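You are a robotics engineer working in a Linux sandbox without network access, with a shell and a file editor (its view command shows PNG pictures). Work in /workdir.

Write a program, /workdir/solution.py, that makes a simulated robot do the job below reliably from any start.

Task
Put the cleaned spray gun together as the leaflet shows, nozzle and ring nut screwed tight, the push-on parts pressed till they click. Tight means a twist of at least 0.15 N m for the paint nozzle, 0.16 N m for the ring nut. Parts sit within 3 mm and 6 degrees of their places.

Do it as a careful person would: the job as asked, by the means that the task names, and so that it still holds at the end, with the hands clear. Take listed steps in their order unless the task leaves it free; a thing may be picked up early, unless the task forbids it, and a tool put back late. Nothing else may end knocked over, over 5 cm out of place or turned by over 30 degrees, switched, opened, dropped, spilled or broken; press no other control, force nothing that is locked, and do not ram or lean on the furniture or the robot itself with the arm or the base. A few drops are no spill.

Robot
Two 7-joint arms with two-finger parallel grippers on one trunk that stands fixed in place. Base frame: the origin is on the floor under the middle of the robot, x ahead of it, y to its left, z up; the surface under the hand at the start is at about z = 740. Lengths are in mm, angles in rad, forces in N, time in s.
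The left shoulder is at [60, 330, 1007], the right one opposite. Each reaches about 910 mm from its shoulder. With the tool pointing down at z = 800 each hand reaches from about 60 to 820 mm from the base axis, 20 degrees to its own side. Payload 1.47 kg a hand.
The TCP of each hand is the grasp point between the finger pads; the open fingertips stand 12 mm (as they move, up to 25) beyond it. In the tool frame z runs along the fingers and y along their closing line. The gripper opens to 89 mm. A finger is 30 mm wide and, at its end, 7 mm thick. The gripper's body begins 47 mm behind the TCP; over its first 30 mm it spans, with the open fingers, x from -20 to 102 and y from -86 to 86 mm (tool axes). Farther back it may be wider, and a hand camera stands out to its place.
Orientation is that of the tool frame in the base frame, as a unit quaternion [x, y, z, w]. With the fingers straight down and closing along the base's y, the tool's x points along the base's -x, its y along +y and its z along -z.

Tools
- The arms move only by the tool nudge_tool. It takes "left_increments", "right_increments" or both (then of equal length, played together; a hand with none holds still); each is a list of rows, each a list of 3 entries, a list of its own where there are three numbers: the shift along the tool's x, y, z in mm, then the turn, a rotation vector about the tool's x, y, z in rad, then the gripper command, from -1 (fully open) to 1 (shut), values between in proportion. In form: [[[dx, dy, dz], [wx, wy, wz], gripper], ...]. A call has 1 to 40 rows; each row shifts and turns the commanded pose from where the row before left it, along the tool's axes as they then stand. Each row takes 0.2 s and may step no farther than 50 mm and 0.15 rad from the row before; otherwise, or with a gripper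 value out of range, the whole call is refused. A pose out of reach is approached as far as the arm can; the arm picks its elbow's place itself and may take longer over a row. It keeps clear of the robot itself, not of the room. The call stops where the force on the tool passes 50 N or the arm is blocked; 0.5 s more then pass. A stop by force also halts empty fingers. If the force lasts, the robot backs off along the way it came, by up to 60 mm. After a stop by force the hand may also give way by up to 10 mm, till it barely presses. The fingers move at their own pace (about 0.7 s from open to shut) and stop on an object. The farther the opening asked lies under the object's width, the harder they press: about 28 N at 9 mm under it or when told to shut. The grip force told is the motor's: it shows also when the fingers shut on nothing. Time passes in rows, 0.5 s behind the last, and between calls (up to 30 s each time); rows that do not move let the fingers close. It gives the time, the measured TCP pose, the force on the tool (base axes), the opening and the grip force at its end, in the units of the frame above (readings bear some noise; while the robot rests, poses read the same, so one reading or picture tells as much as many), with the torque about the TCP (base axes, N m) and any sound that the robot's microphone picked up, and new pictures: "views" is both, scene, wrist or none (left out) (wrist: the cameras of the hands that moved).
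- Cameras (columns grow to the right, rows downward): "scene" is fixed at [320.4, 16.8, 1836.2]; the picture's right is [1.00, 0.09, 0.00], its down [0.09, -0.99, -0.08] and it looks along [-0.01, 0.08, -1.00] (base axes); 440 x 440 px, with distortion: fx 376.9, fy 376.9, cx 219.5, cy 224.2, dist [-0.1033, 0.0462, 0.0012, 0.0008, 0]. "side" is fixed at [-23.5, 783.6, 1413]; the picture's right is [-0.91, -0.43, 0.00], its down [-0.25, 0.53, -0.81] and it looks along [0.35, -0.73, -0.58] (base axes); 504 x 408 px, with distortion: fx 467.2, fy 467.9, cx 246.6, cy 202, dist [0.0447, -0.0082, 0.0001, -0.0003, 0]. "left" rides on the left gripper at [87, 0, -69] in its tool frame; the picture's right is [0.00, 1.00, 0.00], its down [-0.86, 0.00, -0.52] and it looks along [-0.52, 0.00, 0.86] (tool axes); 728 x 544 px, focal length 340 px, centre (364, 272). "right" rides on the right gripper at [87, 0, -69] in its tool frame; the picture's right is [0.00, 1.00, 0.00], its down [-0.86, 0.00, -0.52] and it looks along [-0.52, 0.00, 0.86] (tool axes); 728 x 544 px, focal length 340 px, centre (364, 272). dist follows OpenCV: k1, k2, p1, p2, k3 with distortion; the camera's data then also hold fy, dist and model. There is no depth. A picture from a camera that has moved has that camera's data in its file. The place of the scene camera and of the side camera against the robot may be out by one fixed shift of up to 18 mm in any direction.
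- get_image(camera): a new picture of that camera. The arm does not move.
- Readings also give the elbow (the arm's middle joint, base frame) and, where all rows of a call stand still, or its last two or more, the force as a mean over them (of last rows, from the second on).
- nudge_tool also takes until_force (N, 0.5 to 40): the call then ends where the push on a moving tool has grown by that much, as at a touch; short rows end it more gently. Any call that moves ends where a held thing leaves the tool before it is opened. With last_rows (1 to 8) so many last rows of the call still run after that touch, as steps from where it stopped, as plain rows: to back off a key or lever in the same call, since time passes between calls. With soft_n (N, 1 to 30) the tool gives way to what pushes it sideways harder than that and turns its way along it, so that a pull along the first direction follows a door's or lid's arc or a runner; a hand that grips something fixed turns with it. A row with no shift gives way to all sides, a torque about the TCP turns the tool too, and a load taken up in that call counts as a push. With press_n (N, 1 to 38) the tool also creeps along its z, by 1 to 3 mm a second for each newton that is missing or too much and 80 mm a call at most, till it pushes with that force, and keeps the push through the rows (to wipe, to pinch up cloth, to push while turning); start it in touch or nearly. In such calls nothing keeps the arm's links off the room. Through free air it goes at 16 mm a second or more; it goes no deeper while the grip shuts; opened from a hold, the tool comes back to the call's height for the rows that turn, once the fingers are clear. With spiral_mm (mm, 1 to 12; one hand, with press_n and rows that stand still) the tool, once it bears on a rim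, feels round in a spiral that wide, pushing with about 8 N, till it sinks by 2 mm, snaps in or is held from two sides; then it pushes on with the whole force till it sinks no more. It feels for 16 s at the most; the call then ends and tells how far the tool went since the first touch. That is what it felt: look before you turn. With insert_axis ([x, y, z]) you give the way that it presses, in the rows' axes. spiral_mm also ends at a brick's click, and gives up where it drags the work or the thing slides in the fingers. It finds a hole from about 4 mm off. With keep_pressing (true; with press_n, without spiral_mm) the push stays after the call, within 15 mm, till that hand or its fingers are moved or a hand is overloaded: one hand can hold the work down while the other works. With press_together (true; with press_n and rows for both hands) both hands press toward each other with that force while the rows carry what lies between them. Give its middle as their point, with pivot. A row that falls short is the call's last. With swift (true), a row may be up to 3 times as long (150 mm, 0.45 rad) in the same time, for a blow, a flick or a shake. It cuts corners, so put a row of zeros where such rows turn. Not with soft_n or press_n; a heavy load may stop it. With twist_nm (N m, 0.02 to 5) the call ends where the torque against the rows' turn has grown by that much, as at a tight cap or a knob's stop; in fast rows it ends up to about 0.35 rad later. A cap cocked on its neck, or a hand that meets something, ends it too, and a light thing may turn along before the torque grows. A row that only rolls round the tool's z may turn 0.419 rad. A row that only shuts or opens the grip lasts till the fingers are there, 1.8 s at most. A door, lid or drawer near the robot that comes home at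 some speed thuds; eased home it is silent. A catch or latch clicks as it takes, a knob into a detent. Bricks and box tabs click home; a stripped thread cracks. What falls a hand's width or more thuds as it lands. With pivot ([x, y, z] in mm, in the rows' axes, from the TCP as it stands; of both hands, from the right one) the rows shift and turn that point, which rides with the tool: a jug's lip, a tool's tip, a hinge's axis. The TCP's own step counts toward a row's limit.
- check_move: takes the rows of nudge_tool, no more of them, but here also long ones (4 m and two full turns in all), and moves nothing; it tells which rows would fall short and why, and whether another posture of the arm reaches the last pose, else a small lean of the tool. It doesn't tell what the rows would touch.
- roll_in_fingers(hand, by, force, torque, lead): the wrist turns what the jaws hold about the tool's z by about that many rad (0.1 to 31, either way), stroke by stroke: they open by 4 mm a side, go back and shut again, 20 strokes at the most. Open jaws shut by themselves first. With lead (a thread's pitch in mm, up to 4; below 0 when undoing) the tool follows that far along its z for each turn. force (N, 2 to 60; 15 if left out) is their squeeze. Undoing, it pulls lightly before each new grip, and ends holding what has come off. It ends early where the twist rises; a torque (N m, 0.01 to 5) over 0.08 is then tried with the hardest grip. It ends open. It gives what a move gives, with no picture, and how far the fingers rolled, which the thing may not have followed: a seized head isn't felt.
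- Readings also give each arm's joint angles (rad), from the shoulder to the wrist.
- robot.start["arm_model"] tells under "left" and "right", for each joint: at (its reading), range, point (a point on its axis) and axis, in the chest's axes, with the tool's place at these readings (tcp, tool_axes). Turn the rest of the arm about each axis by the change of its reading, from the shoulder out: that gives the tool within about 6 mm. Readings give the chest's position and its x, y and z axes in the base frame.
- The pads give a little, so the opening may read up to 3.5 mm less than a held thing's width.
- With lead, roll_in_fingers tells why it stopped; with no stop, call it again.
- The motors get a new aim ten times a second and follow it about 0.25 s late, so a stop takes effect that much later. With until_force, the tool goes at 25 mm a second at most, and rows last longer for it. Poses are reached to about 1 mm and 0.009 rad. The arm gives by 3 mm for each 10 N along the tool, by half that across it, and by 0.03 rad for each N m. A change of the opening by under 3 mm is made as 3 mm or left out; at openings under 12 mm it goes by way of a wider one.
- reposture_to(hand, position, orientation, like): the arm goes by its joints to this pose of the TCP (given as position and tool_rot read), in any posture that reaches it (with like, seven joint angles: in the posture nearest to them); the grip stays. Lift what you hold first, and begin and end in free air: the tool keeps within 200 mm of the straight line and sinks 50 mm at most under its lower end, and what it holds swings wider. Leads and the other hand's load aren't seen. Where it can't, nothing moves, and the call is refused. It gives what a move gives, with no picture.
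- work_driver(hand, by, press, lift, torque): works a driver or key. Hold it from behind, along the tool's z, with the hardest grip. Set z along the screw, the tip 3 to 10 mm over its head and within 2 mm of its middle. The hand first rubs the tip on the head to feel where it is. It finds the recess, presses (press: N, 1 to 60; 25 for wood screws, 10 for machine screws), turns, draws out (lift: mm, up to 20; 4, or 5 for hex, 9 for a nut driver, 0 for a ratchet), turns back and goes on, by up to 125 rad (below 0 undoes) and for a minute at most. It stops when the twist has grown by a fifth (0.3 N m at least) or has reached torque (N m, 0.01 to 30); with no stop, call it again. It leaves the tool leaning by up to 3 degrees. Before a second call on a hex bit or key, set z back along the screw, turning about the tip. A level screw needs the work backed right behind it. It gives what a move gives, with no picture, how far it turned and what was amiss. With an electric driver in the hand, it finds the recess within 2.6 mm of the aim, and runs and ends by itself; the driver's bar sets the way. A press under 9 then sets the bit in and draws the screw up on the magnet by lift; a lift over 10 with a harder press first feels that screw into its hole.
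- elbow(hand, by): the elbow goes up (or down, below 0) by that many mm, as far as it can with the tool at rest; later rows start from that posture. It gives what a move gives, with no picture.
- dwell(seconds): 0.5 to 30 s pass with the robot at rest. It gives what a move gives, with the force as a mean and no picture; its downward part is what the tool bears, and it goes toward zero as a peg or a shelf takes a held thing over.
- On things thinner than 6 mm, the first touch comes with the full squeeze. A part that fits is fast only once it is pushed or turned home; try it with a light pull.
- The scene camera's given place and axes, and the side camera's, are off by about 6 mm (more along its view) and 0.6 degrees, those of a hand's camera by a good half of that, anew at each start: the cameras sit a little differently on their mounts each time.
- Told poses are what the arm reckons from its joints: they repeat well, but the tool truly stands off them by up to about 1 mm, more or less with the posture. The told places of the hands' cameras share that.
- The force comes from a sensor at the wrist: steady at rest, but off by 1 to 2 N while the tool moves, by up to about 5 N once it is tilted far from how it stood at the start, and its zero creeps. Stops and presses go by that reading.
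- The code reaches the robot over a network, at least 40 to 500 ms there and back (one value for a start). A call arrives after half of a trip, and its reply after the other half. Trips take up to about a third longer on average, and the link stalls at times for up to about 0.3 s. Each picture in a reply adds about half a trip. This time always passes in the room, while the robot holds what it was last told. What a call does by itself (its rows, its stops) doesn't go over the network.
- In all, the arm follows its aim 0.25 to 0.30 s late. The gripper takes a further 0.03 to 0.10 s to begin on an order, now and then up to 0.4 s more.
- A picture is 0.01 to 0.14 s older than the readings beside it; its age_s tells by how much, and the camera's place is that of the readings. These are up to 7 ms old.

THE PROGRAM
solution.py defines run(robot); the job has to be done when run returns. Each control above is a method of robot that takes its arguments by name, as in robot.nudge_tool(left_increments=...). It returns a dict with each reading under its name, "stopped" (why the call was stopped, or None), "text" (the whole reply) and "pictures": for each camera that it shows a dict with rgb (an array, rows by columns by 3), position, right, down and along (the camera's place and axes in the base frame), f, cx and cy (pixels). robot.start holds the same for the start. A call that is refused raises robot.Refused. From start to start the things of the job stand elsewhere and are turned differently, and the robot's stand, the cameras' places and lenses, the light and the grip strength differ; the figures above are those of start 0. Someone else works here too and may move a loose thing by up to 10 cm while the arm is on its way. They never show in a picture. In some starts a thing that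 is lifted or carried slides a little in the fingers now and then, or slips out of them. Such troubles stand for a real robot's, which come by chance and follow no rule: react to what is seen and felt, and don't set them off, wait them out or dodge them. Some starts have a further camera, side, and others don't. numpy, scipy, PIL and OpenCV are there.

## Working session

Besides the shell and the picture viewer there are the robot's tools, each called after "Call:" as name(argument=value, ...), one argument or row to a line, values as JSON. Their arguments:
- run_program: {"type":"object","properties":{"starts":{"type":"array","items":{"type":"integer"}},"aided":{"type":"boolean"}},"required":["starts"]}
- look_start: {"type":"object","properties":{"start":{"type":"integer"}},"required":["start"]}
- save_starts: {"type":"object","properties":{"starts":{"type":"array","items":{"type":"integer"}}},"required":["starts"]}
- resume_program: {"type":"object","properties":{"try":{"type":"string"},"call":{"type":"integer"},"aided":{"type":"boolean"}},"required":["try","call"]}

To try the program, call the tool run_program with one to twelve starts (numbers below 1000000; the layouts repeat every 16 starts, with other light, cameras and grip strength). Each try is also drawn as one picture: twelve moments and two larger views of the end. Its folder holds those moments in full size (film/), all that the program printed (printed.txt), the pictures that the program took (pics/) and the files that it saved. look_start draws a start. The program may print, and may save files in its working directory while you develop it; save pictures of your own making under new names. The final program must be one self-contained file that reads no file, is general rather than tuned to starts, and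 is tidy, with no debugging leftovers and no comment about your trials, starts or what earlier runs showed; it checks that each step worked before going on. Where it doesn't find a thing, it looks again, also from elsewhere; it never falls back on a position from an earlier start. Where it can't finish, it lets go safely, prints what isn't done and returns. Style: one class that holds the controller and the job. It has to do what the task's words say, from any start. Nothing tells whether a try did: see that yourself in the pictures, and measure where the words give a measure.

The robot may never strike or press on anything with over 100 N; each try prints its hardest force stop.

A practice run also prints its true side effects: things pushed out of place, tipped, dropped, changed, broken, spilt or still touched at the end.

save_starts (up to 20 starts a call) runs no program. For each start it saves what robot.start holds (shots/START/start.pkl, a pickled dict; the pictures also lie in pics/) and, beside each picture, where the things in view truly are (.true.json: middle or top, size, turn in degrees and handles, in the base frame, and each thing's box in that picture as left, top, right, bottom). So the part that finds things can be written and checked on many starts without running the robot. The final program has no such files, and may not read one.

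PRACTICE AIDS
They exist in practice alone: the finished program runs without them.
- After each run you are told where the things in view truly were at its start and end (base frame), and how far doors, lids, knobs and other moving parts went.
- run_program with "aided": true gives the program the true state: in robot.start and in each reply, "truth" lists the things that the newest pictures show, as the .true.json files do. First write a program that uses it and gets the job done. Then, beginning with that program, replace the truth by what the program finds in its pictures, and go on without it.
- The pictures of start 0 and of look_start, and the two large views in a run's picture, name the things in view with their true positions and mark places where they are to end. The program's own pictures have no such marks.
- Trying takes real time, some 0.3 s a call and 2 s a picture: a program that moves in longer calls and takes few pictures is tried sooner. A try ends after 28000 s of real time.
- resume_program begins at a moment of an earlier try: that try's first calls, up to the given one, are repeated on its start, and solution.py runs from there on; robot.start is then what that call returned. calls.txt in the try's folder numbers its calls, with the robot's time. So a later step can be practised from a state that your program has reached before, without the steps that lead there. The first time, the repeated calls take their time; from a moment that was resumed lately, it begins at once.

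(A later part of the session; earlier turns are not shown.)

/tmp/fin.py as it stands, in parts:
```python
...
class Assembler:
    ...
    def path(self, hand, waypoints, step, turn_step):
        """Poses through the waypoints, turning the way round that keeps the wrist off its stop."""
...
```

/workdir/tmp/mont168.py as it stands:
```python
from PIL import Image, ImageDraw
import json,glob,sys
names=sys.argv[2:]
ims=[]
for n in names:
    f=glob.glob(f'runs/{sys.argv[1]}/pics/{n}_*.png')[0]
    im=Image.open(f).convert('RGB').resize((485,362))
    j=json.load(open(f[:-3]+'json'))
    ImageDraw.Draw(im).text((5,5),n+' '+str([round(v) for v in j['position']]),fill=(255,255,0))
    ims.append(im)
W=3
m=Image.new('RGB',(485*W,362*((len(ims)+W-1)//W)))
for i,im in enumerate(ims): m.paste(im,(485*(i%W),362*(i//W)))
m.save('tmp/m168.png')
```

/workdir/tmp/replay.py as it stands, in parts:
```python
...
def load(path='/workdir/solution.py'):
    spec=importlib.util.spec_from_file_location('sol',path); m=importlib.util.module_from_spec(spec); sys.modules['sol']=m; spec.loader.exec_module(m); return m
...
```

View /workdir/tmp/m168.png

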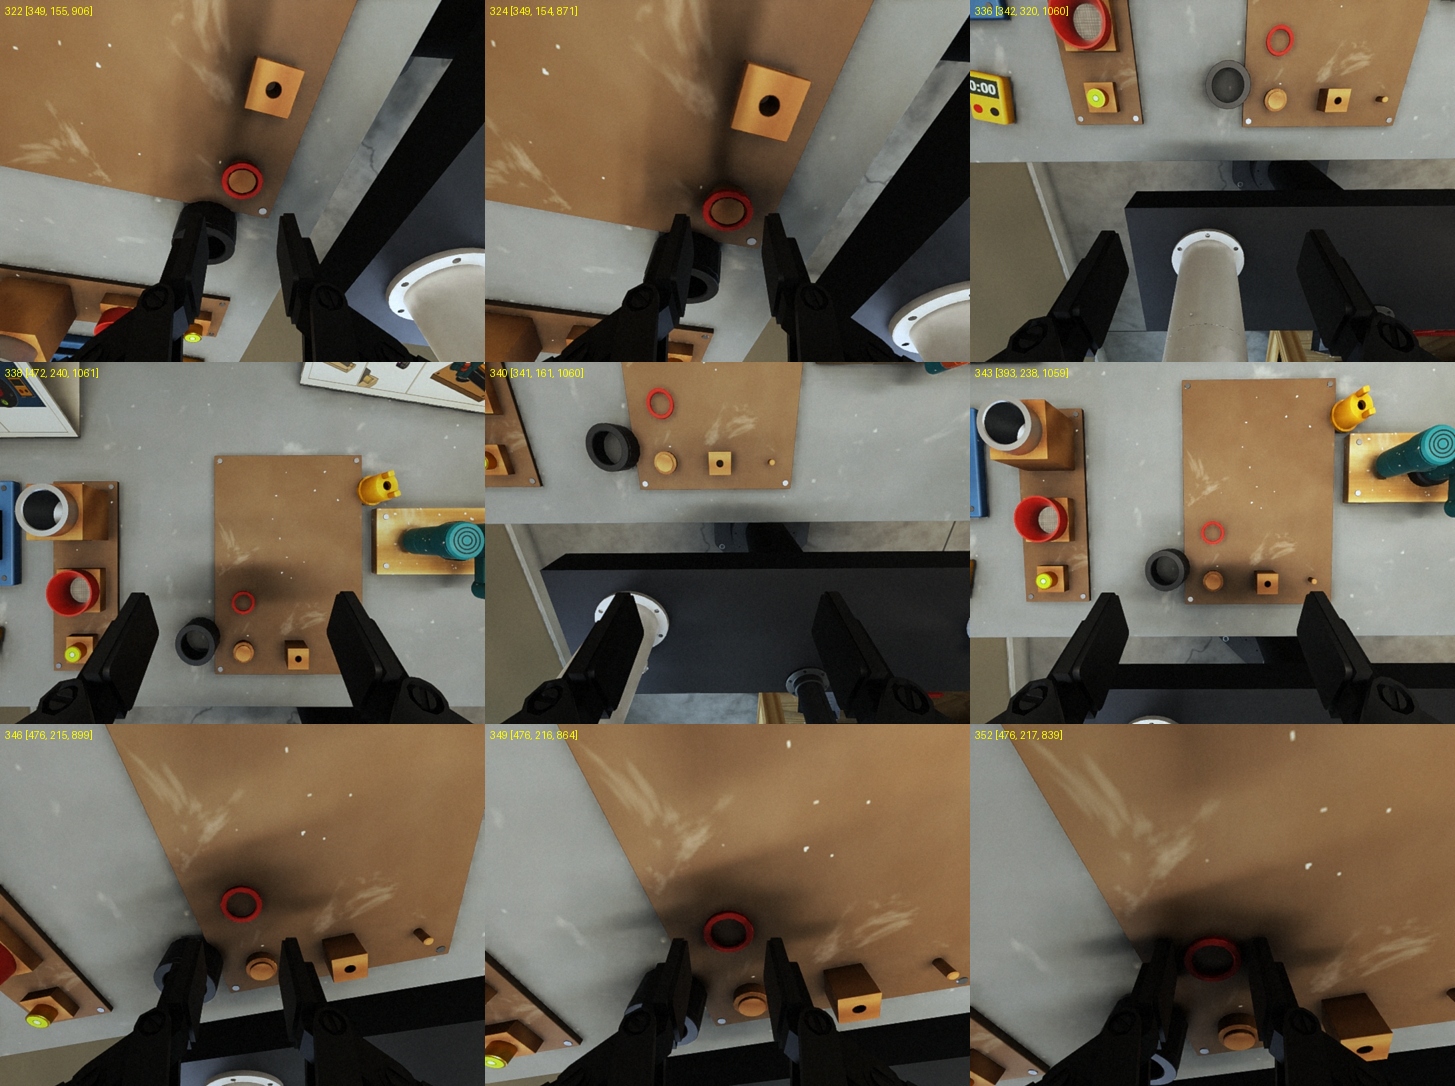

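```bash
cd /workdir && python3 tmp/mont168.py 096_start168 358 364 367 371 373 375; cat src/h_planning.py | sed -n 1,110p
```

```text
    # ------------------------------------------------------------ planning

    def floor(self):
        return placed(TABLE + MATS + HOLDERS + GUN_REST[:1], self.gun)

    def obstacles(self, *without):
        shape = placed(hull(GUN[:4]) + GUN_REST[1:] + NEIGHBOURS, self.gun) + self.leaflet
        for name, pose in {**self.loose, **self.fitted}.items():
            if name not in without:
                shape += placed(hull(PARTS[name].shape), pose)
        return shape

    def awkwardness(self, hand, tool):
        """A cost for a leaning tool, a twisted, folded or stretched arm, a reach across, and a pose that failed."""
        lean = lean_of(tool)
        twist = np.degrees(abs(wrap(lean_and_azimuth(tool)[1] - self.bearing(hand, tool))))
        folded, stretched = max(280 - norm(self.wrist(hand, tool)), 0), max(self.stretch(hand, tool) - 635, 0)
        failed = sum(other == hand and norm(old[:3, 3] - tool[:3, 3]) < 70 and norm(turn_of(inv(old) @ tool)) < 0.35
                     for other, old in self.failed)
        return (lean / 12 + (lean / 35) ** 2 + twist / 300 + (max(twist - 110, 0) / 25) ** 2 + 3 * failed
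                + max(overreach(hand, tool[:3, 3]) + 50, 0) / 150 + (folded / 35) ** 2 + (stretched / 5) ** 2)

    def seatings(self, hand, name, held):
        """Yield (cost, tool pose) for letting go of a held part on the gun, cheapest first."""
        part = PARTS[name]
        seat = self.gun @ part.seat @ frame((0, 0, part.short))
        poses = [seat, seat @ frame(turn=np.pi * UP)] if name == CAP else spun(seat)
        tools = [pose @ inv(held) for pose in poses]
        solids = packed(self.obstacles(name) + self.floor())

        def cost(tool):
            way = [shifted(tool, back * seat[:3, 2]) for back in (16 if name == GASKET else 5, part.lead + 15)]
            return crowding(clearance(solids, way + [backed(tool, RETREAT)], part.width + 8)), tool

        return cheapest([(self.awkwardness(hand, tool), tool) for tool in tools if lean_of(tool) < 100], cost)

    def free_spot(self, hand, name):
        """A level place on the bench with room all round, not too far across for a hand nor too near the trunk."""
        spots = apply(self.gun, [(x, y, 0) for x in range(-160, 121, 20) for y in range(-320, 401, 20)])
        around = (spots[:, None] + (length_of(name) / 2 + 25) * circle(12) + 40 * UP).reshape(-1, 3)
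        heights = 40 - distances(packed(self.floor()), around, 45).reshape(len(spots), -1)
        room = distances(packed(self.obstacles(name) + placed(HOLDERS, self.gun)), spots + 20 * UP, 90)
        way = (0.03 * norm(spots - self.gun[:3, 3], axis=1) + 0.3 * np.maximum(overreach(hand, spots) - 120, 0)
               + 0.3 * np.maximum(370 - spots[:, 0], 0))
        best = (room - 50 * np.ptp(heights, axis=1) - way).argmax()
        return spots[best] + heights[best].max() * UP

    def layings(self, hand, name, held, spot):
        """Yield (cost, tool pose) for setting a held part down at a spot, as near to its seat's bearing as may be."""
        part = PARTS[name]
        radius, length = radius_of(name), length_of(name)
        poses = [frame(spot + radius * UP, (0, 0, yaw)) @ frame(turn=(np.pi / 2, 0, 0)) @ frame(-length / 2 * UP)
                 for yaw in radians(np.arange(0, 360, 45))] if name != SEAL else []
        poses += [frame(spot)] if name not in (GASKET, TUBE) else []
        solids, floor = packed(self.obstacles(name) + placed(HOLDERS, self.gun)), packed(self.floor())
        seat_axis, options = (self.gun @ part.seat)[:3, 2], []
        for pose in poses:
            guess = (14 if self.laid_down else 2) * angle_between(pose[:3, 2], seat_axis)
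            if seat_axis[2] - pose[2, 2] > 0.5:    # it will have to be taken slantwise, from its top end
                again = pointing_down(spot + 10 * UP, np.arctan2(-pose[1, 2], -pose[0, 2]), 0.8)
                guess += min(crowding(clearance(solids, [backed(again, 25), backed(again, 70)], part.width + 10)), 6)
            tools = [turned_pose @ inv(held) for turned_pose in spun(pose)]
            options += [(guess + self.awkwardness(hand, tool), tool) for tool in tools if tool[2, 2] < -0.45]

        def cost(tool):
            fall = max(spot[2] - apply(tool, fingertip_edges(part.width))[:, 2].min() - 0.5, 0)
            tool = shifted(tool, fall * UP)    # the fingers may reach the bench a little before a small part does
            if fall > 9 or clearance(floor, [shifted(tool, UP)], part.width + 6) < 0:
                return np.inf, None
            return fall + crowding(clearance(solids, [tool, backed(tool, RETREAT)], part.width + 10)), tool

        return cheapest(options, cost)

    def lift(self, name, tool, pose, solids):
        """The cost and the shifts of the freest way to lift a part: off its seat, or up and back along the tool."""
        if self.over_its_seat(name, pose):
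            seat = self.gun @ PARTS[name].seat
            return 0, [max(PARTS[name].lead + 6 - (inv(seat) @ pose)[2, 3], 3) * seat[:3, 2]]
        load, ways = apply(pose, skin(name))[::5], []
        for rise in (12, 3, 25):
            shifts = [rise * UP - back * tool[:3, 2] for back in (0, 10, 20, 35, 55)]
            gap = distances(solids, (load + np.array(shifts)[:, None]).reshape(-1, 3), 2).min()
            room = clearance(solids, [shifted(tool, by) for by in shifts[1:]], PARTS[name].width)
            room = min(room, max(6 + 2 * gap, 1.5))
            ways.append((crowding(room), len(ways), shifts[::4]))
            if room > 7:
                break
        return min(ways)[::2]

    def grasps(self, name, direct):
        """Yield (cost, (hand, grasp, hold, goal)) for a loose part, best first; goal: on the gun if direct."""
        part, pose = PARTS[name], self.loose[name]
        shape = self.obstacles(name) + ([] if self.in_holder(name, pose) else placed(HOLDERS, self.gun))
        solids, floor, everything = packed(shape), packed(self.floor()), packed(shape + self.floor())
        middle = middle_of(name, pose)[None]
        spots = {} if direct else {hand: self.free_spot(hand, name) for hand in HANDS}

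        @lru_cache(None)
        def onward(hand, held):
            held = np.reshape(held, (4, 4))
            goals = self.seatings(hand, name, held) if direct else self.layings(hand, name, held, spots[hand])
            return next(goals, (np.inf, None))

        def cost(option):
            hand, slant, turned_pose = option
            index = firmest_hold(name, turned_pose, slant, everything, direct)
            if index is None:
                return np.inf, None
            held, firmness = holds(name, slant)[0][index], holds(name, slant)[1][index]
```

View /workdir/tmp/m168.png

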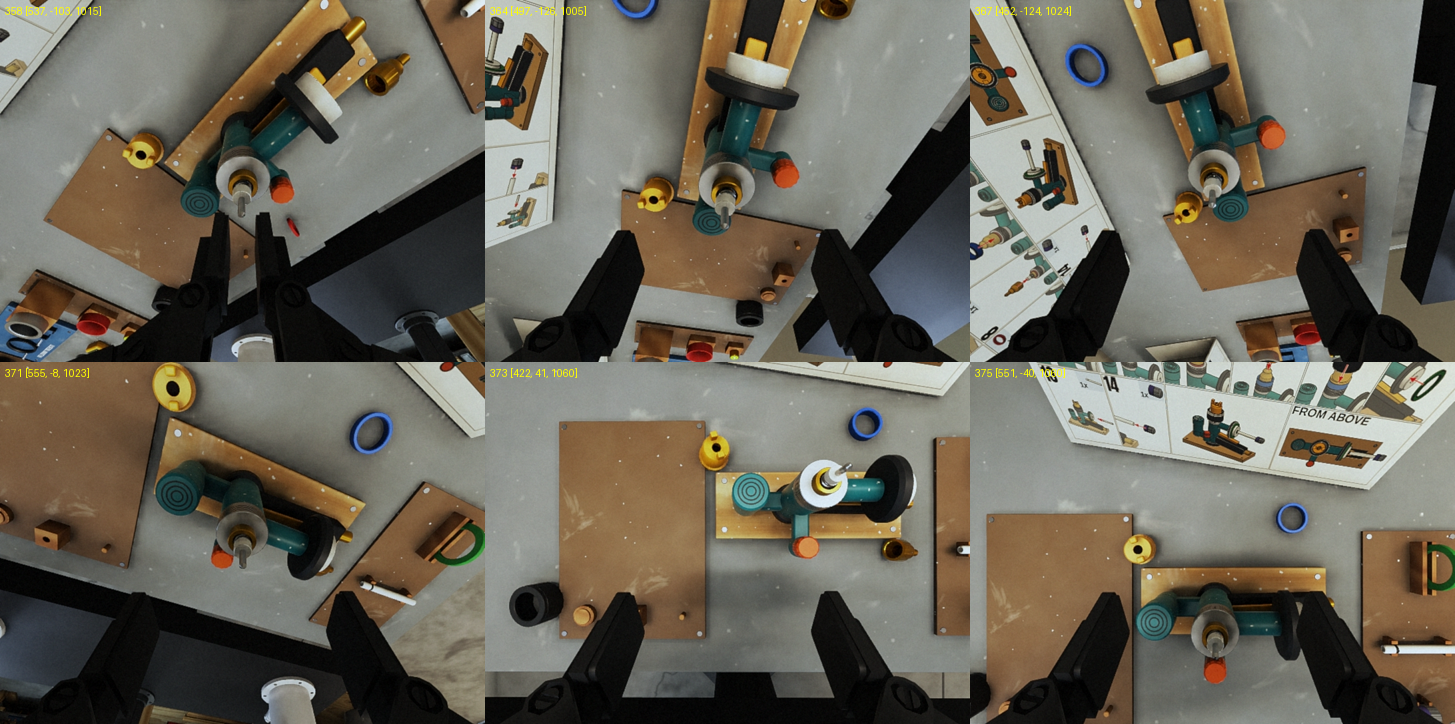

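```bash
cd /workdir && grep -n "SQUASHED =\|HIGH =\|RETREAT =\|HOVER =" src/*; sed -n 200,266p src/h_planning.py; cat > tmp/lostat.py <<'E'
import json,glob,sys,os
import numpy as np
for run in sys.argv[1:]:
    print(run, open(f'runs/{run}/printed.txt').read())
    for f in sorted(glob.glob(f'runs/{run}/pics/*_left.json')+glob.glob(f'runs/{run}/pics/*_right.json')):
        n=int(os.path.basename(f)[:3])
        if 300<n<440:
            j=json.load(open(f)); print(os.path.basename(f)[:5], np.round(j['position']).astype(int), end='; ')
    print()
E
python3 tmp/lostat.py 096_start161 093_start148
```

```text
src/a_geometry.py:26:HOVER = 60.0        # how far short of a grasp the hand stops to look
src/a_geometry.py:27:RETREAT = 45.0      # how far it draws back from a part
src/a_geometry.py:28:HIGH = 970.0        # a height of the TCP at which it clears the gun
src/b_models.py:104:SQUASHED = 16.5     # the seal's width in a firm grip
        for by in 45 * circle(16):
            gaps = [distances(solids, points + share * by, 20).min() for share in np.linspace(0, 1, 6)]
            if (min(gaps) > min(gaps[0], 2) - 0.2 and distances(floor, middle[None] + 2 * by, 50)[0] < 50
                    and clearance(solids, [shifted(tool, by / 2), shifted(tool, by)], 0) > 2):
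                ways.append((gaps[-1] + distances(solids, middle[None] + by + 90 * UP, 150)[0] / 2, len(ways), by))
        return max(ways, default=[None])[-1]

    def plan_drag(self, name):
        """The hand, its pose on the crest of a part or on its most open side, and the shift to drag it by; or None."""
        points = apply(self.loose[name], skin(name))
        room = distances(packed(self.obstacles(name)), points, 90)
        for side in (room >= room.min(), room > room.max() - 8):
            crest = side & (points[:, 2] > points[side, 2].max() - 1)
            top = (points[crest].mean(0) + points[crest][room[crest].argmax()]) / 2
            cost, hand, tool = self.from_above(HANDS, name, top, 0, leans=np.vstack([0 * UP, 0.45 * circle(8)]))
            by = self.way_out(name, tool) if cost < 50 else None
            if by is not None:
                return hand, tool, by
        return None

    def neighbours(self, name):
        """The loose parts that may be in the way of fingers that reach for a part, nearest first."""
        own = packed(placed(PARTS[name].shape, self.loose[name]))
        gaps = {other: distances(own, apply(pose, skin(other)), 40).min() for other, pose in self.loose.items()
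                if other not in (name, SEAL) and self.lies_free(other)}
        return sorted((other for other in gaps if gaps[other] < 40), key=gaps.get)

    def route(self, hand, goal):
        """Waypoints to a goal, by the lowest height at which the hand and its load clear everything."""
        start, hold = self.aim[hand], self.hold
        solids = packed(self.obstacles() + self.floor())
        load = apply(hold.pose, surface(PARTS[hold.name].shape, 6)) if hold else np.zeros((1, 3))

        def room(tool):
            return clearance(solids, [tool], self.width(hand), distances(solids, apply(tool, load), 15).min())

        needed = min(room(start), room(goal)) - 1
        for height in TABLE_HEIGHT + np.arange(135, 340, 25):
            waypoints = [raised(start, height), raised(goal, height), goal]
            if all(room(tool) >= needed for tool in self.path(hand, waypoints, 25, 0.2)):
                break
        return waypoints

    def take_over(self, hand):
        """Give the work to a hand, unwound if its wrist has bent over, and get the other out of its way."""
        self.park(HANDS[hand == "left"])
        if self.reading[hand + "_joint angles"][5] < 0 and not self.hold:
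            self.park(hand)
        self.hand = hand

    def go(self, hand, waypoints, **options):
        """Move through free air; an empty hand that falls short is sent to its parking place, to set out afresh."""
        if not self.move(hand, waypoints, 40, **options):
            self.failed.append((hand, waypoints[-1]))
            if not self.reading["stopped"] and not self.hold:
                self.move(hand, [backed(self.aim[hand], 30)], 15)
                self.park(hand)
            raise Setback("the hand didn't get there")

    def travel(self, hand, goal):
        """Go to a pose by a clear route; where the arm falls short, it sets out afresh from its parking place."""
        self.take_over(hand)
        if not self.move(hand, self.route(hand, goal), 40):
            if self.reading["stopped"]:
                raise Setback("the hand was stopped on its way")
            self.park(hand)
            self.go(hand, self.route(hand, goal))
096_start161 Setback with the nozzle seal: the hand was stopped on its way.
Setback with the paint nozzle: it isn't in the fingers.
The spray gun is put together.

313_l [ 390  373 1059]; 315_l [ 520  290 1060]; 317_l [ 388  212 1060]; 320_l [ 441  291 1060]; 323_l [526 292 900]; 326_l [525 290 864]; 329_l [526 292 839]; 335_l [526 293 993]; 340_l [ 388  371 1060]; 342_l [ 521  292 1060]; 344_l [ 388  213 1059]; 348_l [ 452  320 1061]; 351_l [538 319 899]; 353_l [539 320 864]; 356_l [538 321 839]; 369_l [ 598  -31 1007]; 372_l [ 510  -74 1024]; 375_l [ 599   56 1024]; 382_l [ 539   17 1000]; 384_l [ 539   16 1003]; 385_l [ 539   16 1003]; 387_l [611  55 948]; 390_l [612  56 937]; 393_l [623  62 981]; 396_l [ 510  -73 1025]; 399_l [ 599   55 1024]; 404_l [599 -32 974]; 413_l [ 599  -32 1014]; 416_l [ 511  -74 1026]; 419_l [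 599   56 1024]; 425_r [ 568 -153 1058]; 428_r [ 662 -152  912]; 430_r [ 663 -151  878]; 434_r [ 666 -150  852]; 436_r [ 662 -151  919]; 439_r [453 119 840]; 
093_start148 Setback with the nozzle seal: it isn't in the fingers.
The spray gun is put together.

302_l [525 412 900]; 304_l [525 412 866]; 307_l [524 413 840]; 311_l [525 413 855]; 315_l [ 391  470 1059]; 317_l [ 522  390 1060]; 320_l [ 391  311 1060]; 323_l [ 442  389 1061]; 326_l [526 368 900]; 328_l [525 368 865]; 331_l [526 368 839]; 344_l [ 601   67 1006]; 347_l [ 527   23 1025]; 350_l [ 594  165 1025]; 355_l [588  49 973]; 364_l [ 587   48 1015]; 367_l [ 527   22 1025]; 371_l [ 594  166 1025]; 375_l [ 629  465 1061]; 378_l [723 408 878]; 380_l [721 413 841]; 384_l [713 415 817]; 386_l [725 408 883]; 390_l [ 483   64 1041]; 392_l [ 481   64 1033]; 395_l [479  62 995]; 398_l [ 449   32 1006]; 402_l [ 601   67 1013]; 408_l [612 119 966]; 410_l [ 612  118 1011]; 414_l [ 596  196 1060]; 417_l [680 148 900]; 419_l [679 148 865]; 423_l [680 149 840]; 425_l [680 149 908]; 428_l [ 610   62 1026]; 430_l [ 610   61 1016]; 435_l [610  62 966]; 438_l [ 610   62 1008]; 
```

```bash
cd /workdir && grep -n "def is_seated" -A16 src/*.py | cut -d- -f3- ; grep -n "def horns_found" -A14 src/*.py | cut -d- -f3-; grep -n "air cap\|CAP" src/b_models.py src/g_finding.py src/h_planning.py src/f_bench.py src/c_vision.py; cat tmp/replay.py; cat tmp/r149.py; cat chk; nproc
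```

```text
src/b_models.py:152:def is_seated(name, pose, leeway):
    """Whether a pose in the frame of the seat is on it, or no more than the leeway over it."""
    x, y, height = middle_of(name, pose) - length_of(name) / 2 * UP
    tilt = np.degrees(angle_between(pose[:3, 2], UP))
    yaw = np.degrees(wrap(np.arctan2(pose[1, 0], pose[0, 0]), np.pi))
    allowed = 16 if name in (SEAL, GASKET) and leeway > 3 else 8 if name in SLACK else 5
    centred = np.hypot(x, y) < (3.5 if name == "valve stem" else 2.5)    # its play adds to the spring's
    return -2.5 < height < leeway and centred and tilt < allowed and (name != CAP or abs(yaw) < 3.5)


def reversed_pose(name, pose):
    return pose @ frame(length_of(name) * UP, (np.pi, 0, 0))


@lru_cache(None)
def skin(name):
    """Points all over a part."""
src/c_vision.py:242:def horns_found(pose, views):
    """The air cap's pose, turned about its axis to where the views show its horns."""
    return max(spun(pose, 10)[:18], key=lambda turned_pose: support(PARTS[CAP].shape[1:], turned_pose, views)[0])


def right_way_round(name, pose, last, views):
    """The pose, reversed if the part's dark band is at the other end.

    A part whose ends look alike is taken to be upright, to lie much as it last did, or to have toppled over.
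    """
    poses = pose, reversed_pose(name, pose)
    if name in ENDS_ALIKE:
        away = (middle_of(name, pose) - middle_of(name, last)) * (1, 1, 0)
        return poses[int(pose[:3, 2] @ (3 * UP + 2 * last[:3, 2] + away / (norm(away) + 10)) < 0)]
    if name not in DARK_BAND:
src/b_models.py:80:    "air cap": Part(
src/b_models.py:98:SPRING, SEAL, CAP = "valve spring", "nozzle seal", "air cap"
src/b_models.py:128:    "paint nozzle": BRASS, "air cap": BRASS,
src/b_models.py:159:    return -2.5 < height < leeway and centred and tilt < allowed and (name != CAP or abs(yaw) < 3.5)
src/g_finding.py:51:        if name == CAP:
src/h_planning.py:28:        poses = [seat, seat @ frame(turn=np.pi * UP)] if name == CAP else spun(seat)
src/h_planning.py:120:            held = inv(tool) @ pose if name == CAP else held
src/c_vision.py:243:    """The air cap's pose, turned about its axis to where the views show its horns."""
src/c_vision.py:244:    return max(spun(pose, 10)[:18], key=lambda turned_pose: support(PARTS[CAP].shape[1:], turned_pose, views)[0])
import glob, json, sys, pickle, numpy as np, cv2, importlib.util
np.set_printoptions(precision=2, suppress=True, linewidth=200)
def load(path='/workdir/solution.py'):
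    spec=importlib.util.spec_from_file_location('sol',path); m=importlib.util.module_from_spec(spec); sys.modules['sol']=m; spec.loader.exec_module(m); return m
def pic(run,n):
    f=glob.glob(f'/workdir/runs/{run}/pics/{n:03d}_*.json')[0]; j=json.load(open(f))
    j['rgb']=cv2.imread(f[:-5]+'.png')[:,:,::-1].copy(); j['hand']=f[:-5].split('_')[-1]; return j
def numbers(run,hand):
    return sorted(int(f.split('/')[-1].split('_')[0]) for f in glob.glob(f'/workdir/runs/{run}/pics/*_{hand}.json'))[1:]
def setup(S,run):
    class R: start=pickle.load(open('/workdir/shots/0/start.pkl','rb'))
    j=S.Assembler(R)
    def view(n,width=88.8):
        p=pic(run,n); h=p['hand']; v=S.make_view(p,j.offset[h],j.camera[h],j.correction[h],width); v['tints']=S.tints(v,j.grey[h]); v['hand']=h; return v
    j.view=view
    L,Rr=numbers(run,'left'),numbers(run,'right')
    j.gun,_=j.find_gun(view(L[0]))
    for h,ns in (('left',L[1:10]),('right',Rr[:9])):
        it=iter(ns); j.move=lambda *a,**k:True; j.look=lambda hand:view(next(it))
        g=j.calibrate(h)
        if h=='left': j.gun=g
        else: j.offset[h]=j.gun[:3,3]-g[:3,3]
    return j
def grey(S,j,n):
    v=j.view(n); t=S.apply(j.gun,list(S.product(range(-220,150,12),range(-390,440,12),[0])))
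    t=t[S.in_sight(v,t,S.placed(S.GUN+S.GUN_REST+S.MATS,j.gun))]
    j.grey[v['hand']]=np.median(S.sample(v['rgb'],S.project(v,t)[0]),axis=0)
exec(open('/workdir/tmp/replay.py').read())
S=load(); j=setup(S,'093_start149'); print('gun',j.gun[:3,3],j.offset); grey(S,j,216); grey(S,j,245); print(j.grey)
for n in ('fan knob','air filter','filter cover'): j.fitted[n]=j.gun@S.PARTS[n].seat
p,s,seat=j.on_seat(S.SPRING,[j.view(239,21.6)]); print('spring',s,(S.inv(seat)@p)[:3,2:].T); j.fitted[S.SPRING]=p
name='valve stem'; tiles=[]
for ns in ([271],[271,274,277],[283],[283,287,290]):
    vs=[j.view(n,21.8 if n==271 else 88.8) for n in ns]
    p,s,seat=j.on_seat(name,vs); m=S.inv(seat)@p
    print(ns,'score %.2f'%s,'support %.2f'%S.support(S.PARTS[name].shape,p,vs,j.cover(name))[0],'share %.2f'%S.colour_share(name,p,vs,j.cover(name)),m[:3,3],'tilt %.1f'%np.degrees(S.angle_between(m[:3,2],S.UP)),'mid',S.middle_of(name,p),S.is_seated(name,m,2.5),'seat',seat[:3,3])
    if len(vs)>1:
      for v in vs:
        px=S.outline(v,S.placed(S.PARTS[name].shape,p),j.cover(name))[1]; c=S.project(v,S.middle_of(name,p)[None])[0][0].astype(int)
        im=cv2.resize(np.uint8(v['rgb'][c[1]-60:c[1]+60,c[0]-55:c[0]+55,::-1]),None,fx=2.4,fy=2.4,interpolation=cv2.INTER_CUBIC); im2=im.copy()
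        for q in px: cv2.circle(im2,tuple(((q-(c[0]-55,c[1]-60)+.5)*2.4).astype(int)),1,(0,0,255),-1)
        tiles.append(np.vstack([im,im2]))
cv2.imwrite('/workdir/tmp/o.png',np.hstack(tiles))
#!/usr/bin/env python3
# chk RUN : clicks, torque stops and setbacks for each start of a run
import sys,glob,re
for d in sorted(glob.glob(f'/workdir/runs/{sys.argv[1]}_start*'),key=lambda d:int(d.split('start')[1])):
    t=open(d+'/log.txt').read()
    print(d.split('/')[-1],'snaps',t.count('heard: snap')+t.count('heard: click'),'tight',t.count('rose to the torque'),'thuds',t.count('thud'),'setbacks',t.count('SETBACK'),'slid',t.count('SLID'),re.findall(r'END.*',t))
2
```

```bash
cd /workdir && cat src/b_models.py | sed -n 60,209p; grep -h "seat air cap" runs/0[89]*/log.txt 2>/dev/null | tail -40
```

```text
    "filter cover": Part(
        [turned((15.3, 0), (18.95, 0), (18.95, 18.65), (17, 20.7), (0, 20.7), (0, 18), (15.3, 18))],
        frame((0, 60, 76)), lead=16, guided=5.5, width=37.9, zone=(1, 18), ledge=(3, 4)),
    "valve spring": Part(
        [turned((4.7, 0), (6.05, 0), (6.05, 35.6), (4.7, 35.6))],
        frame((0, 0, 105)), lead=30, guided=12, width=12.6, zone=(0, 36), ledge=(24, 10), short=7.5),
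    "valve stem": Part(
        [turned((0, 0), (2.5, 0), (3.45, 1), (3.45, 24.2), (6.5, 24.2), (6.5, 32.7), (2.4, 32.7), (2.4, 49), (0, 51))],
        frame((0, 0, 117)), lead=24, guided=15, width=12.8, zone=(24, 33), ledge=(24, 2)),
    "nozzle seal": Part(
        [turned((11.55, 0.9), (12.25, 0.2), (15.25, 0.2), (15.95, 0.9), (15.95, 3.05), (15.25, 3.75), (12.25, 3.75),
                (11.55, 3.05))],
        frame((0, 0, 125)), lead=10, guided=7, width=31, zone=(0.5, 3.5), ledge=(-3, 14), short=3),
    "paint nozzle": Part(
        [turned((11.7, 0), (14.9, 0), (14.9, 13.8), (11.3, 20.3), (10.6, 24.3), (5, 30.3), (5, 40.3), (2.9, 42.2),
                (0, 42.2), (0, 9), (11.7, 9))],
        frame((0, 0, 129)), lead=40, guided=5.8, width=29.4, zone=(0.5, 13.5), ledge=(-5, 14), short=3),
    "air baffle": Part(
        [turned((16.9, 0), (20.35, 0), (20.35, 11.8), (16.9, 11.8))],
        frame((0, 0, 125)), lead=46, guided=10, width=40.9, zone=(0.5, 11.5), ledge=(1.5, 5)),
    "air cap": Part(
        [turned((16, 0), (20.4, 0), (20.4, 3.9), (17.6, 3.9), (17.6, 29.9), (6, 29.9), (6, 26), (16, 26)),
         block((9.4, -3.75, 29.9), (16.2, 3.75, 41.4)), block((-16.2, -3.75, 29.9), (-9.4, 3.75, 41.4))],
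        frame((0, 0, 137), (0, 0, np.pi / 2)), lead=34, guided=5, width=35.3, zone=(5, 29), ledge=(10, 11)),
    "ring nut": Part(
        [turned((22, 0), (26.65, 0), (26.65, 28.5), (18.35, 28.5), (18.35, 25), (22, 25))],
        frame((0, 0, 116.5)), lead=63, guided=9, width=53.4, zone=(1, 25), ledge=(6, 4), short=6),
    "cup gasket": Part(
        [turned((20.8, 0.4), (28.95, 0.4), (28.95, 4.6), (20.8, 4.6))],
        CUP_AXIS @ frame((0, 0, 72)), lead=12, guided=9.2, width=4.2, zone=(0.5, 4.5), ledge=(-4.5, 14), short=7.5),
    "suction tube": Part(
        [turned((3, 0.4), (5.05, 0.4), (5.05, 13.1), (5.05, 16.8), (5.05, 99.6), (3, 99.6))],
        CUP_AXIS @ frame((0, 0, 72)), lead=12, guided=6, width=10.1, zone=(28, 58), ledge=(25, 30)),
    "tube strainer": Part(
        [turned((6.5, 0), (9.5, 0), (10.5, 1), (10.5, 12.5), (10.5, 24.1), (6.5, 28.1), (0, 28.1), (0, 12), (5.5, 12),
                (5.5, 1))],
        CUP_AXIS @ frame((0, 0, 160)), lead=12, guided=6, width=21, zone=(1, 24), ledge=(-20, 4)),
}
SPRING, SEAL, CAP = "valve spring", "nozzle seal", "air cap"
GASKET, TUBE, STRAINER = "cup gasket", "suction tube", "tube strainer"
# The opening with which the fingers bear on each part that is pressed home.
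PUSH_ON = {"fan knob": 0, "filter cover": 0, SEAL: 24.5, GASKET: 46, "suction tube": 0, "tube strainer": 0}
PITCH = {"paint nozzle": 1.0, "ring nut": 2.0}
TIGHT = 0.22        # N m, with a margin over the 0.15 and 0.16 that are asked for
SQUASHED = 16.5     # the seal's width in a firm grip
PINCH = frame((0, 2.5, fingertip(4.2) + 25), (np.pi / 2, 0, 0))    # the gasket, held by its two faces
WALL = frame((-4, 24.7, 1.8), (np.pi, 0, 0))    # where the fingers' corners take it when it lies flat
SLACK = ("air filter", SPRING, "valve stem")    # these have play in their seats
WIDE_RINGS = ("air baffle", "ring nut")    # another part may come to lie inside these
ENDS_ALIKE = ("air filter", SPRING, SEAL, "air baffle", GASKET)
COLLAR = [turned((6.5, 0), (9.5, 0), (10.5, 1), (10.5, 12.5), (5.5, 12.5), (5.5, 1))]    # the strainer's coloured end
MESH = [turned((0, 12.5), (10.5, 12.5), (10.5, 24.1), (6.5, 28.1), (0, 28.1))]
DARK_BAND = {"suction tube": 15.0, "tube strainer": 6.0}    # its height; it tells the part's two ends apart
IN_HOLDER = {"nozzle seal": frame((-150, 280, 15)), "cup gasket": frame((48, -274.8, 35), (np.pi / 2, 0, 0)),
             "suction tube": frame((-60, -220, 22.5), (np.pi / 2, 0, 0)),
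             "tube strainer": frame((-144, -260, 24), (np.pi / 2, 0, 0))}
# Ranges of hue, saturation, brightness against the table's, and contrast to the surroundings.
GREY = (-60, 300), (0, 0.35), (0, 9), (0.25, 9)
PALE = (-60, 300), (0, 0.35), (0.45, 9), (0, 9)
BRASS = (27, 58), (0.66, 1), (0.25, 9), (0, 9)
TINTS = {
    "fan knob": ((7, 29), (0.62, 1), (0.5, 9), (0, 9)),
    "filter cover": ((172, 198), (0.28, 1), (0.1, 9), (0, 9)),
    "nozzle seal": ((-12, 8), (0.58, 1), (0.3, 9), (0, 9)),
    "air baffle": ((210, 236), (0.42, 1), (0.1, 9), (0, 9)),
    "ring nut": ((-60, 300), (0, 0.4), (0, 0.55), (0, 9)),
    "cup gasket": ((100, 145), (0.4, 1), (0.1, 9), (0, 9)),
    "tube strainer": ((242, 280), (0.22, 1), (0.15, 9), (0, 9)),
    "paint nozzle": BRASS, "air cap": BRASS,
    "air filter": GREY, "valve spring": GREY, "valve stem": GREY, "suction tube": GREY,
}


def length_of(name):
    return max(bounds(kind, figures)[1, 2] for kind, _, figures in PARTS[name].shape)


def radius_of(name):
    return norm(skin(name)[:, :2], axis=1).max()


def leeway_of(name):
    """How far over its seat a part may stand before it is made fast."""
    if name in PITCH:
        return PARTS[name].guided - 1
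    return PARTS[name].guided + 3 * (name == GASKET) if name in PUSH_ON else 2.5


def middle_of(name, pose):
    return apply(pose, length_of(name) / 2 * UP)


def is_seated(name, pose, leeway):
    """Whether a pose in the frame of the seat is on it, or no more than the leeway over it."""
    x, y, height = middle_of(name, pose) - length_of(name) / 2 * UP
    tilt = np.degrees(angle_between(pose[:3, 2], UP))
    yaw = np.degrees(wrap(np.arctan2(pose[1, 0], pose[0, 0]), np.pi))
    allowed = 16 if name in (SEAL, GASKET) and leeway > 3 else 8 if name in SLACK else 5
    centred = np.hypot(x, y) < (3.5 if name == "valve stem" else 2.5)    # its play adds to the spring's
    return -2.5 < height < leeway and centred and tilt < allowed and (name != CAP or abs(yaw) < 3.5)


def reversed_pose(name, pose):
    return pose @ frame(length_of(name) * UP, (np.pi, 0, 0))


@lru_cache(None)
def skin(name):
    """Points all over a part."""
    found = []
    for solid in PARTS[name].shape:
        if solid[0] == "block":
            found.append(surface([solid], 4))
            continue
        for corner, following in zip(solid[2], np.roll(solid[2], -1, 0)):
            rings = np.linspace(corner, following, int(norm(following - corner) / 4) + 1, endpoint=False)
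            found += [r * circle(48) + z * UP for r, z in rings if r > 0]
    return np.vstack(found)


def lowered(name, pose, floor):
    """A part's pose, let down onto a packed floor."""
    for _ in range(3):
        pose = shifted(pose, -distances(floor, apply(pose, skin(name)), 30).min() * UP)
    return pose


def overhang(name, pose, floor):
    """How far a part's middle is beyond all its points of contact with a packed floor, and which way."""
    points = apply(pose, skin(name))
    gaps = distances(floor, points, 30)
    ways = circle(24)
    reach = ((points - middle_of(name, pose))[gaps < gaps.min() + 1.0] @ ways.T).max(0)
    return -reach.min(), ways[reach.argmin()]


def rests(name, pose, floor):
    return overhang(name, pose, floor)[0] < 1 + 0.22 * length_of(name) * (abs(pose[2, 2]) < 0.7)


def tipped(name, pose, floor):
    """The pose that a part comes to by tipping over the edge that it stands on."""
    way = overhang(name, pose, floor)[1]
    for _ in range(14):
        middle = middle_of(name, pose)
        pose = lowered(name, frame(middle, 0.05 * np.cross(UP, way)) @ shifted(pose, -middle), floor)
        points = apply(pose, skin(name))
        if (distances(floor, points[(points - middle) @ way > 4.5], 2) < 0.5).any():
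            break
    return pose
  seat air cap score 0.44 height -0.6 tilt 0.5 [-0.48 -0.09] yaw -0.2
  seat air cap score 0.54 height -0.6 tilt 2.7 [-0.41 -0.67] yaw -0.7
  seat air cap score 0.51 height -0.2 tilt 0.8 [-0.1  -0.51] yaw -0.0
  seat air cap score 0.51 height -0.4 tilt 0.6 [-0.09 -0.53] yaw -0.0
  seat air cap score 0.46 height 0.2 tilt 0.5 [-0.13 -0.48] yaw 0.4
  seat air cap score 0.41 height 0.3 tilt 0.5 [-0.46 -0.46] yaw 0.4
  seat air cap score 0.43 height 0.1 tilt 0.4 [-0.45 -0.4 ] yaw 0.2
  seat air cap score 0.50 height -0.4 tilt 0.8 [-0.25 -0.4 ] yaw 3.5
  seat air cap score 0.48 height -0.2 tilt 0.9 [-0.54 -0.33] yaw 0.0
  seat air cap score 0.46 height -0.3 tilt 0.2 [-0.07 -0.47] yaw -0.0
  seat air cap score 0.46 height -0.9 tilt 1.0 [-0.18 -0.42] yaw -0.2
  seat air cap score 0.47 height 0.1 tilt 0.4 [-0.35 -0.46] yaw 0.5
  seat air cap score 0.39 height 0.8 tilt 2.5 [-0.97 -0.55] yaw 0.6
  seat air cap score 0.47 height -0.5 tilt 0.1 [-0.19 -0.56] yaw 0.3
  seat air cap score 0.54 height -0.5 tilt 2.0 [ 0.46 -0.48] yaw 1.5
  seat air cap score 0.40 height 0.4 tilt 0.3 [-0.18  0.01] yaw -0.3
  seat air cap score 0.42 height -0.5 tilt 0.3 [-0.87  0.24] yaw 0.1
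  seat air cap score 0.51 height -0.3 tilt 0.9 [-0.53 -0.11] yaw 0.2
  seat air cap score 0.54 height -0.1 tilt 0.6 [-0.47 -0.68] yaw 1.2
  seat air cap score 0.40 height 0.4 tilt 1.2 [ 0.49 -0.28] yaw -1.2
  seat air cap score 0.45 height -0.4 tilt 0.4 [ 0.66 -0.45] yaw -0.7
  seat air cap score 0.47 height -0.0 tilt 0.5 [-0.56 -0.25] yaw -0.8
  seat air cap score 0.47 height -0.4 tilt 0.9 [-0.2  -0.58] yaw -0.8
  seat air cap score 0.50 height 0.0 tilt 0.6 [ 0.54 -0.07] yaw 0.8
  seat air cap score 0.49 height -1.6 tilt 2.0 [ 0.05 -0.58] yaw -1.4
  seat air cap score 0.55 height -0.1 tilt 0.4 [-0.31  0.04] yaw 0.6
  seat air cap score 0.48 height -0.4 tilt 0.9 [-0.42 -0.3 ] yaw -0.6
  seat air cap score 0.55 height -0.1 tilt 0.6 [-0.15 -0.49] yaw -0.4
  seat air cap score 0.46 height -0.1 tilt 0.9 [-0.92 -0.18] yaw -1.1
  seat air cap score 0.44 height -1.3 tilt 1.1 [-0.67  0.44] yaw -0.7
  seat air cap score 0.61 height -1.1 tilt 0.6 [0.27 0.31] yaw 2.1
  seat air cap score 0.51 height -0.7 tilt 0.8 [-0.07 -0.69] yaw -0.7
  seat air cap score 0.45 height -1.1 tilt 1.1 [-0.57  0.16] yaw -0.5
  seat air cap score 0.59 height -1.7 tilt 1.3 [-0.42  0.5 ] yaw 1.9
  seat air cap score 0.56 height -0.6 tilt 0.5 [-0.05 -0.64] yaw 0.9
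  seat air cap score 0.54 height 0.2 tilt 0.4 [-0.51 -0.28] yaw 0.0
```

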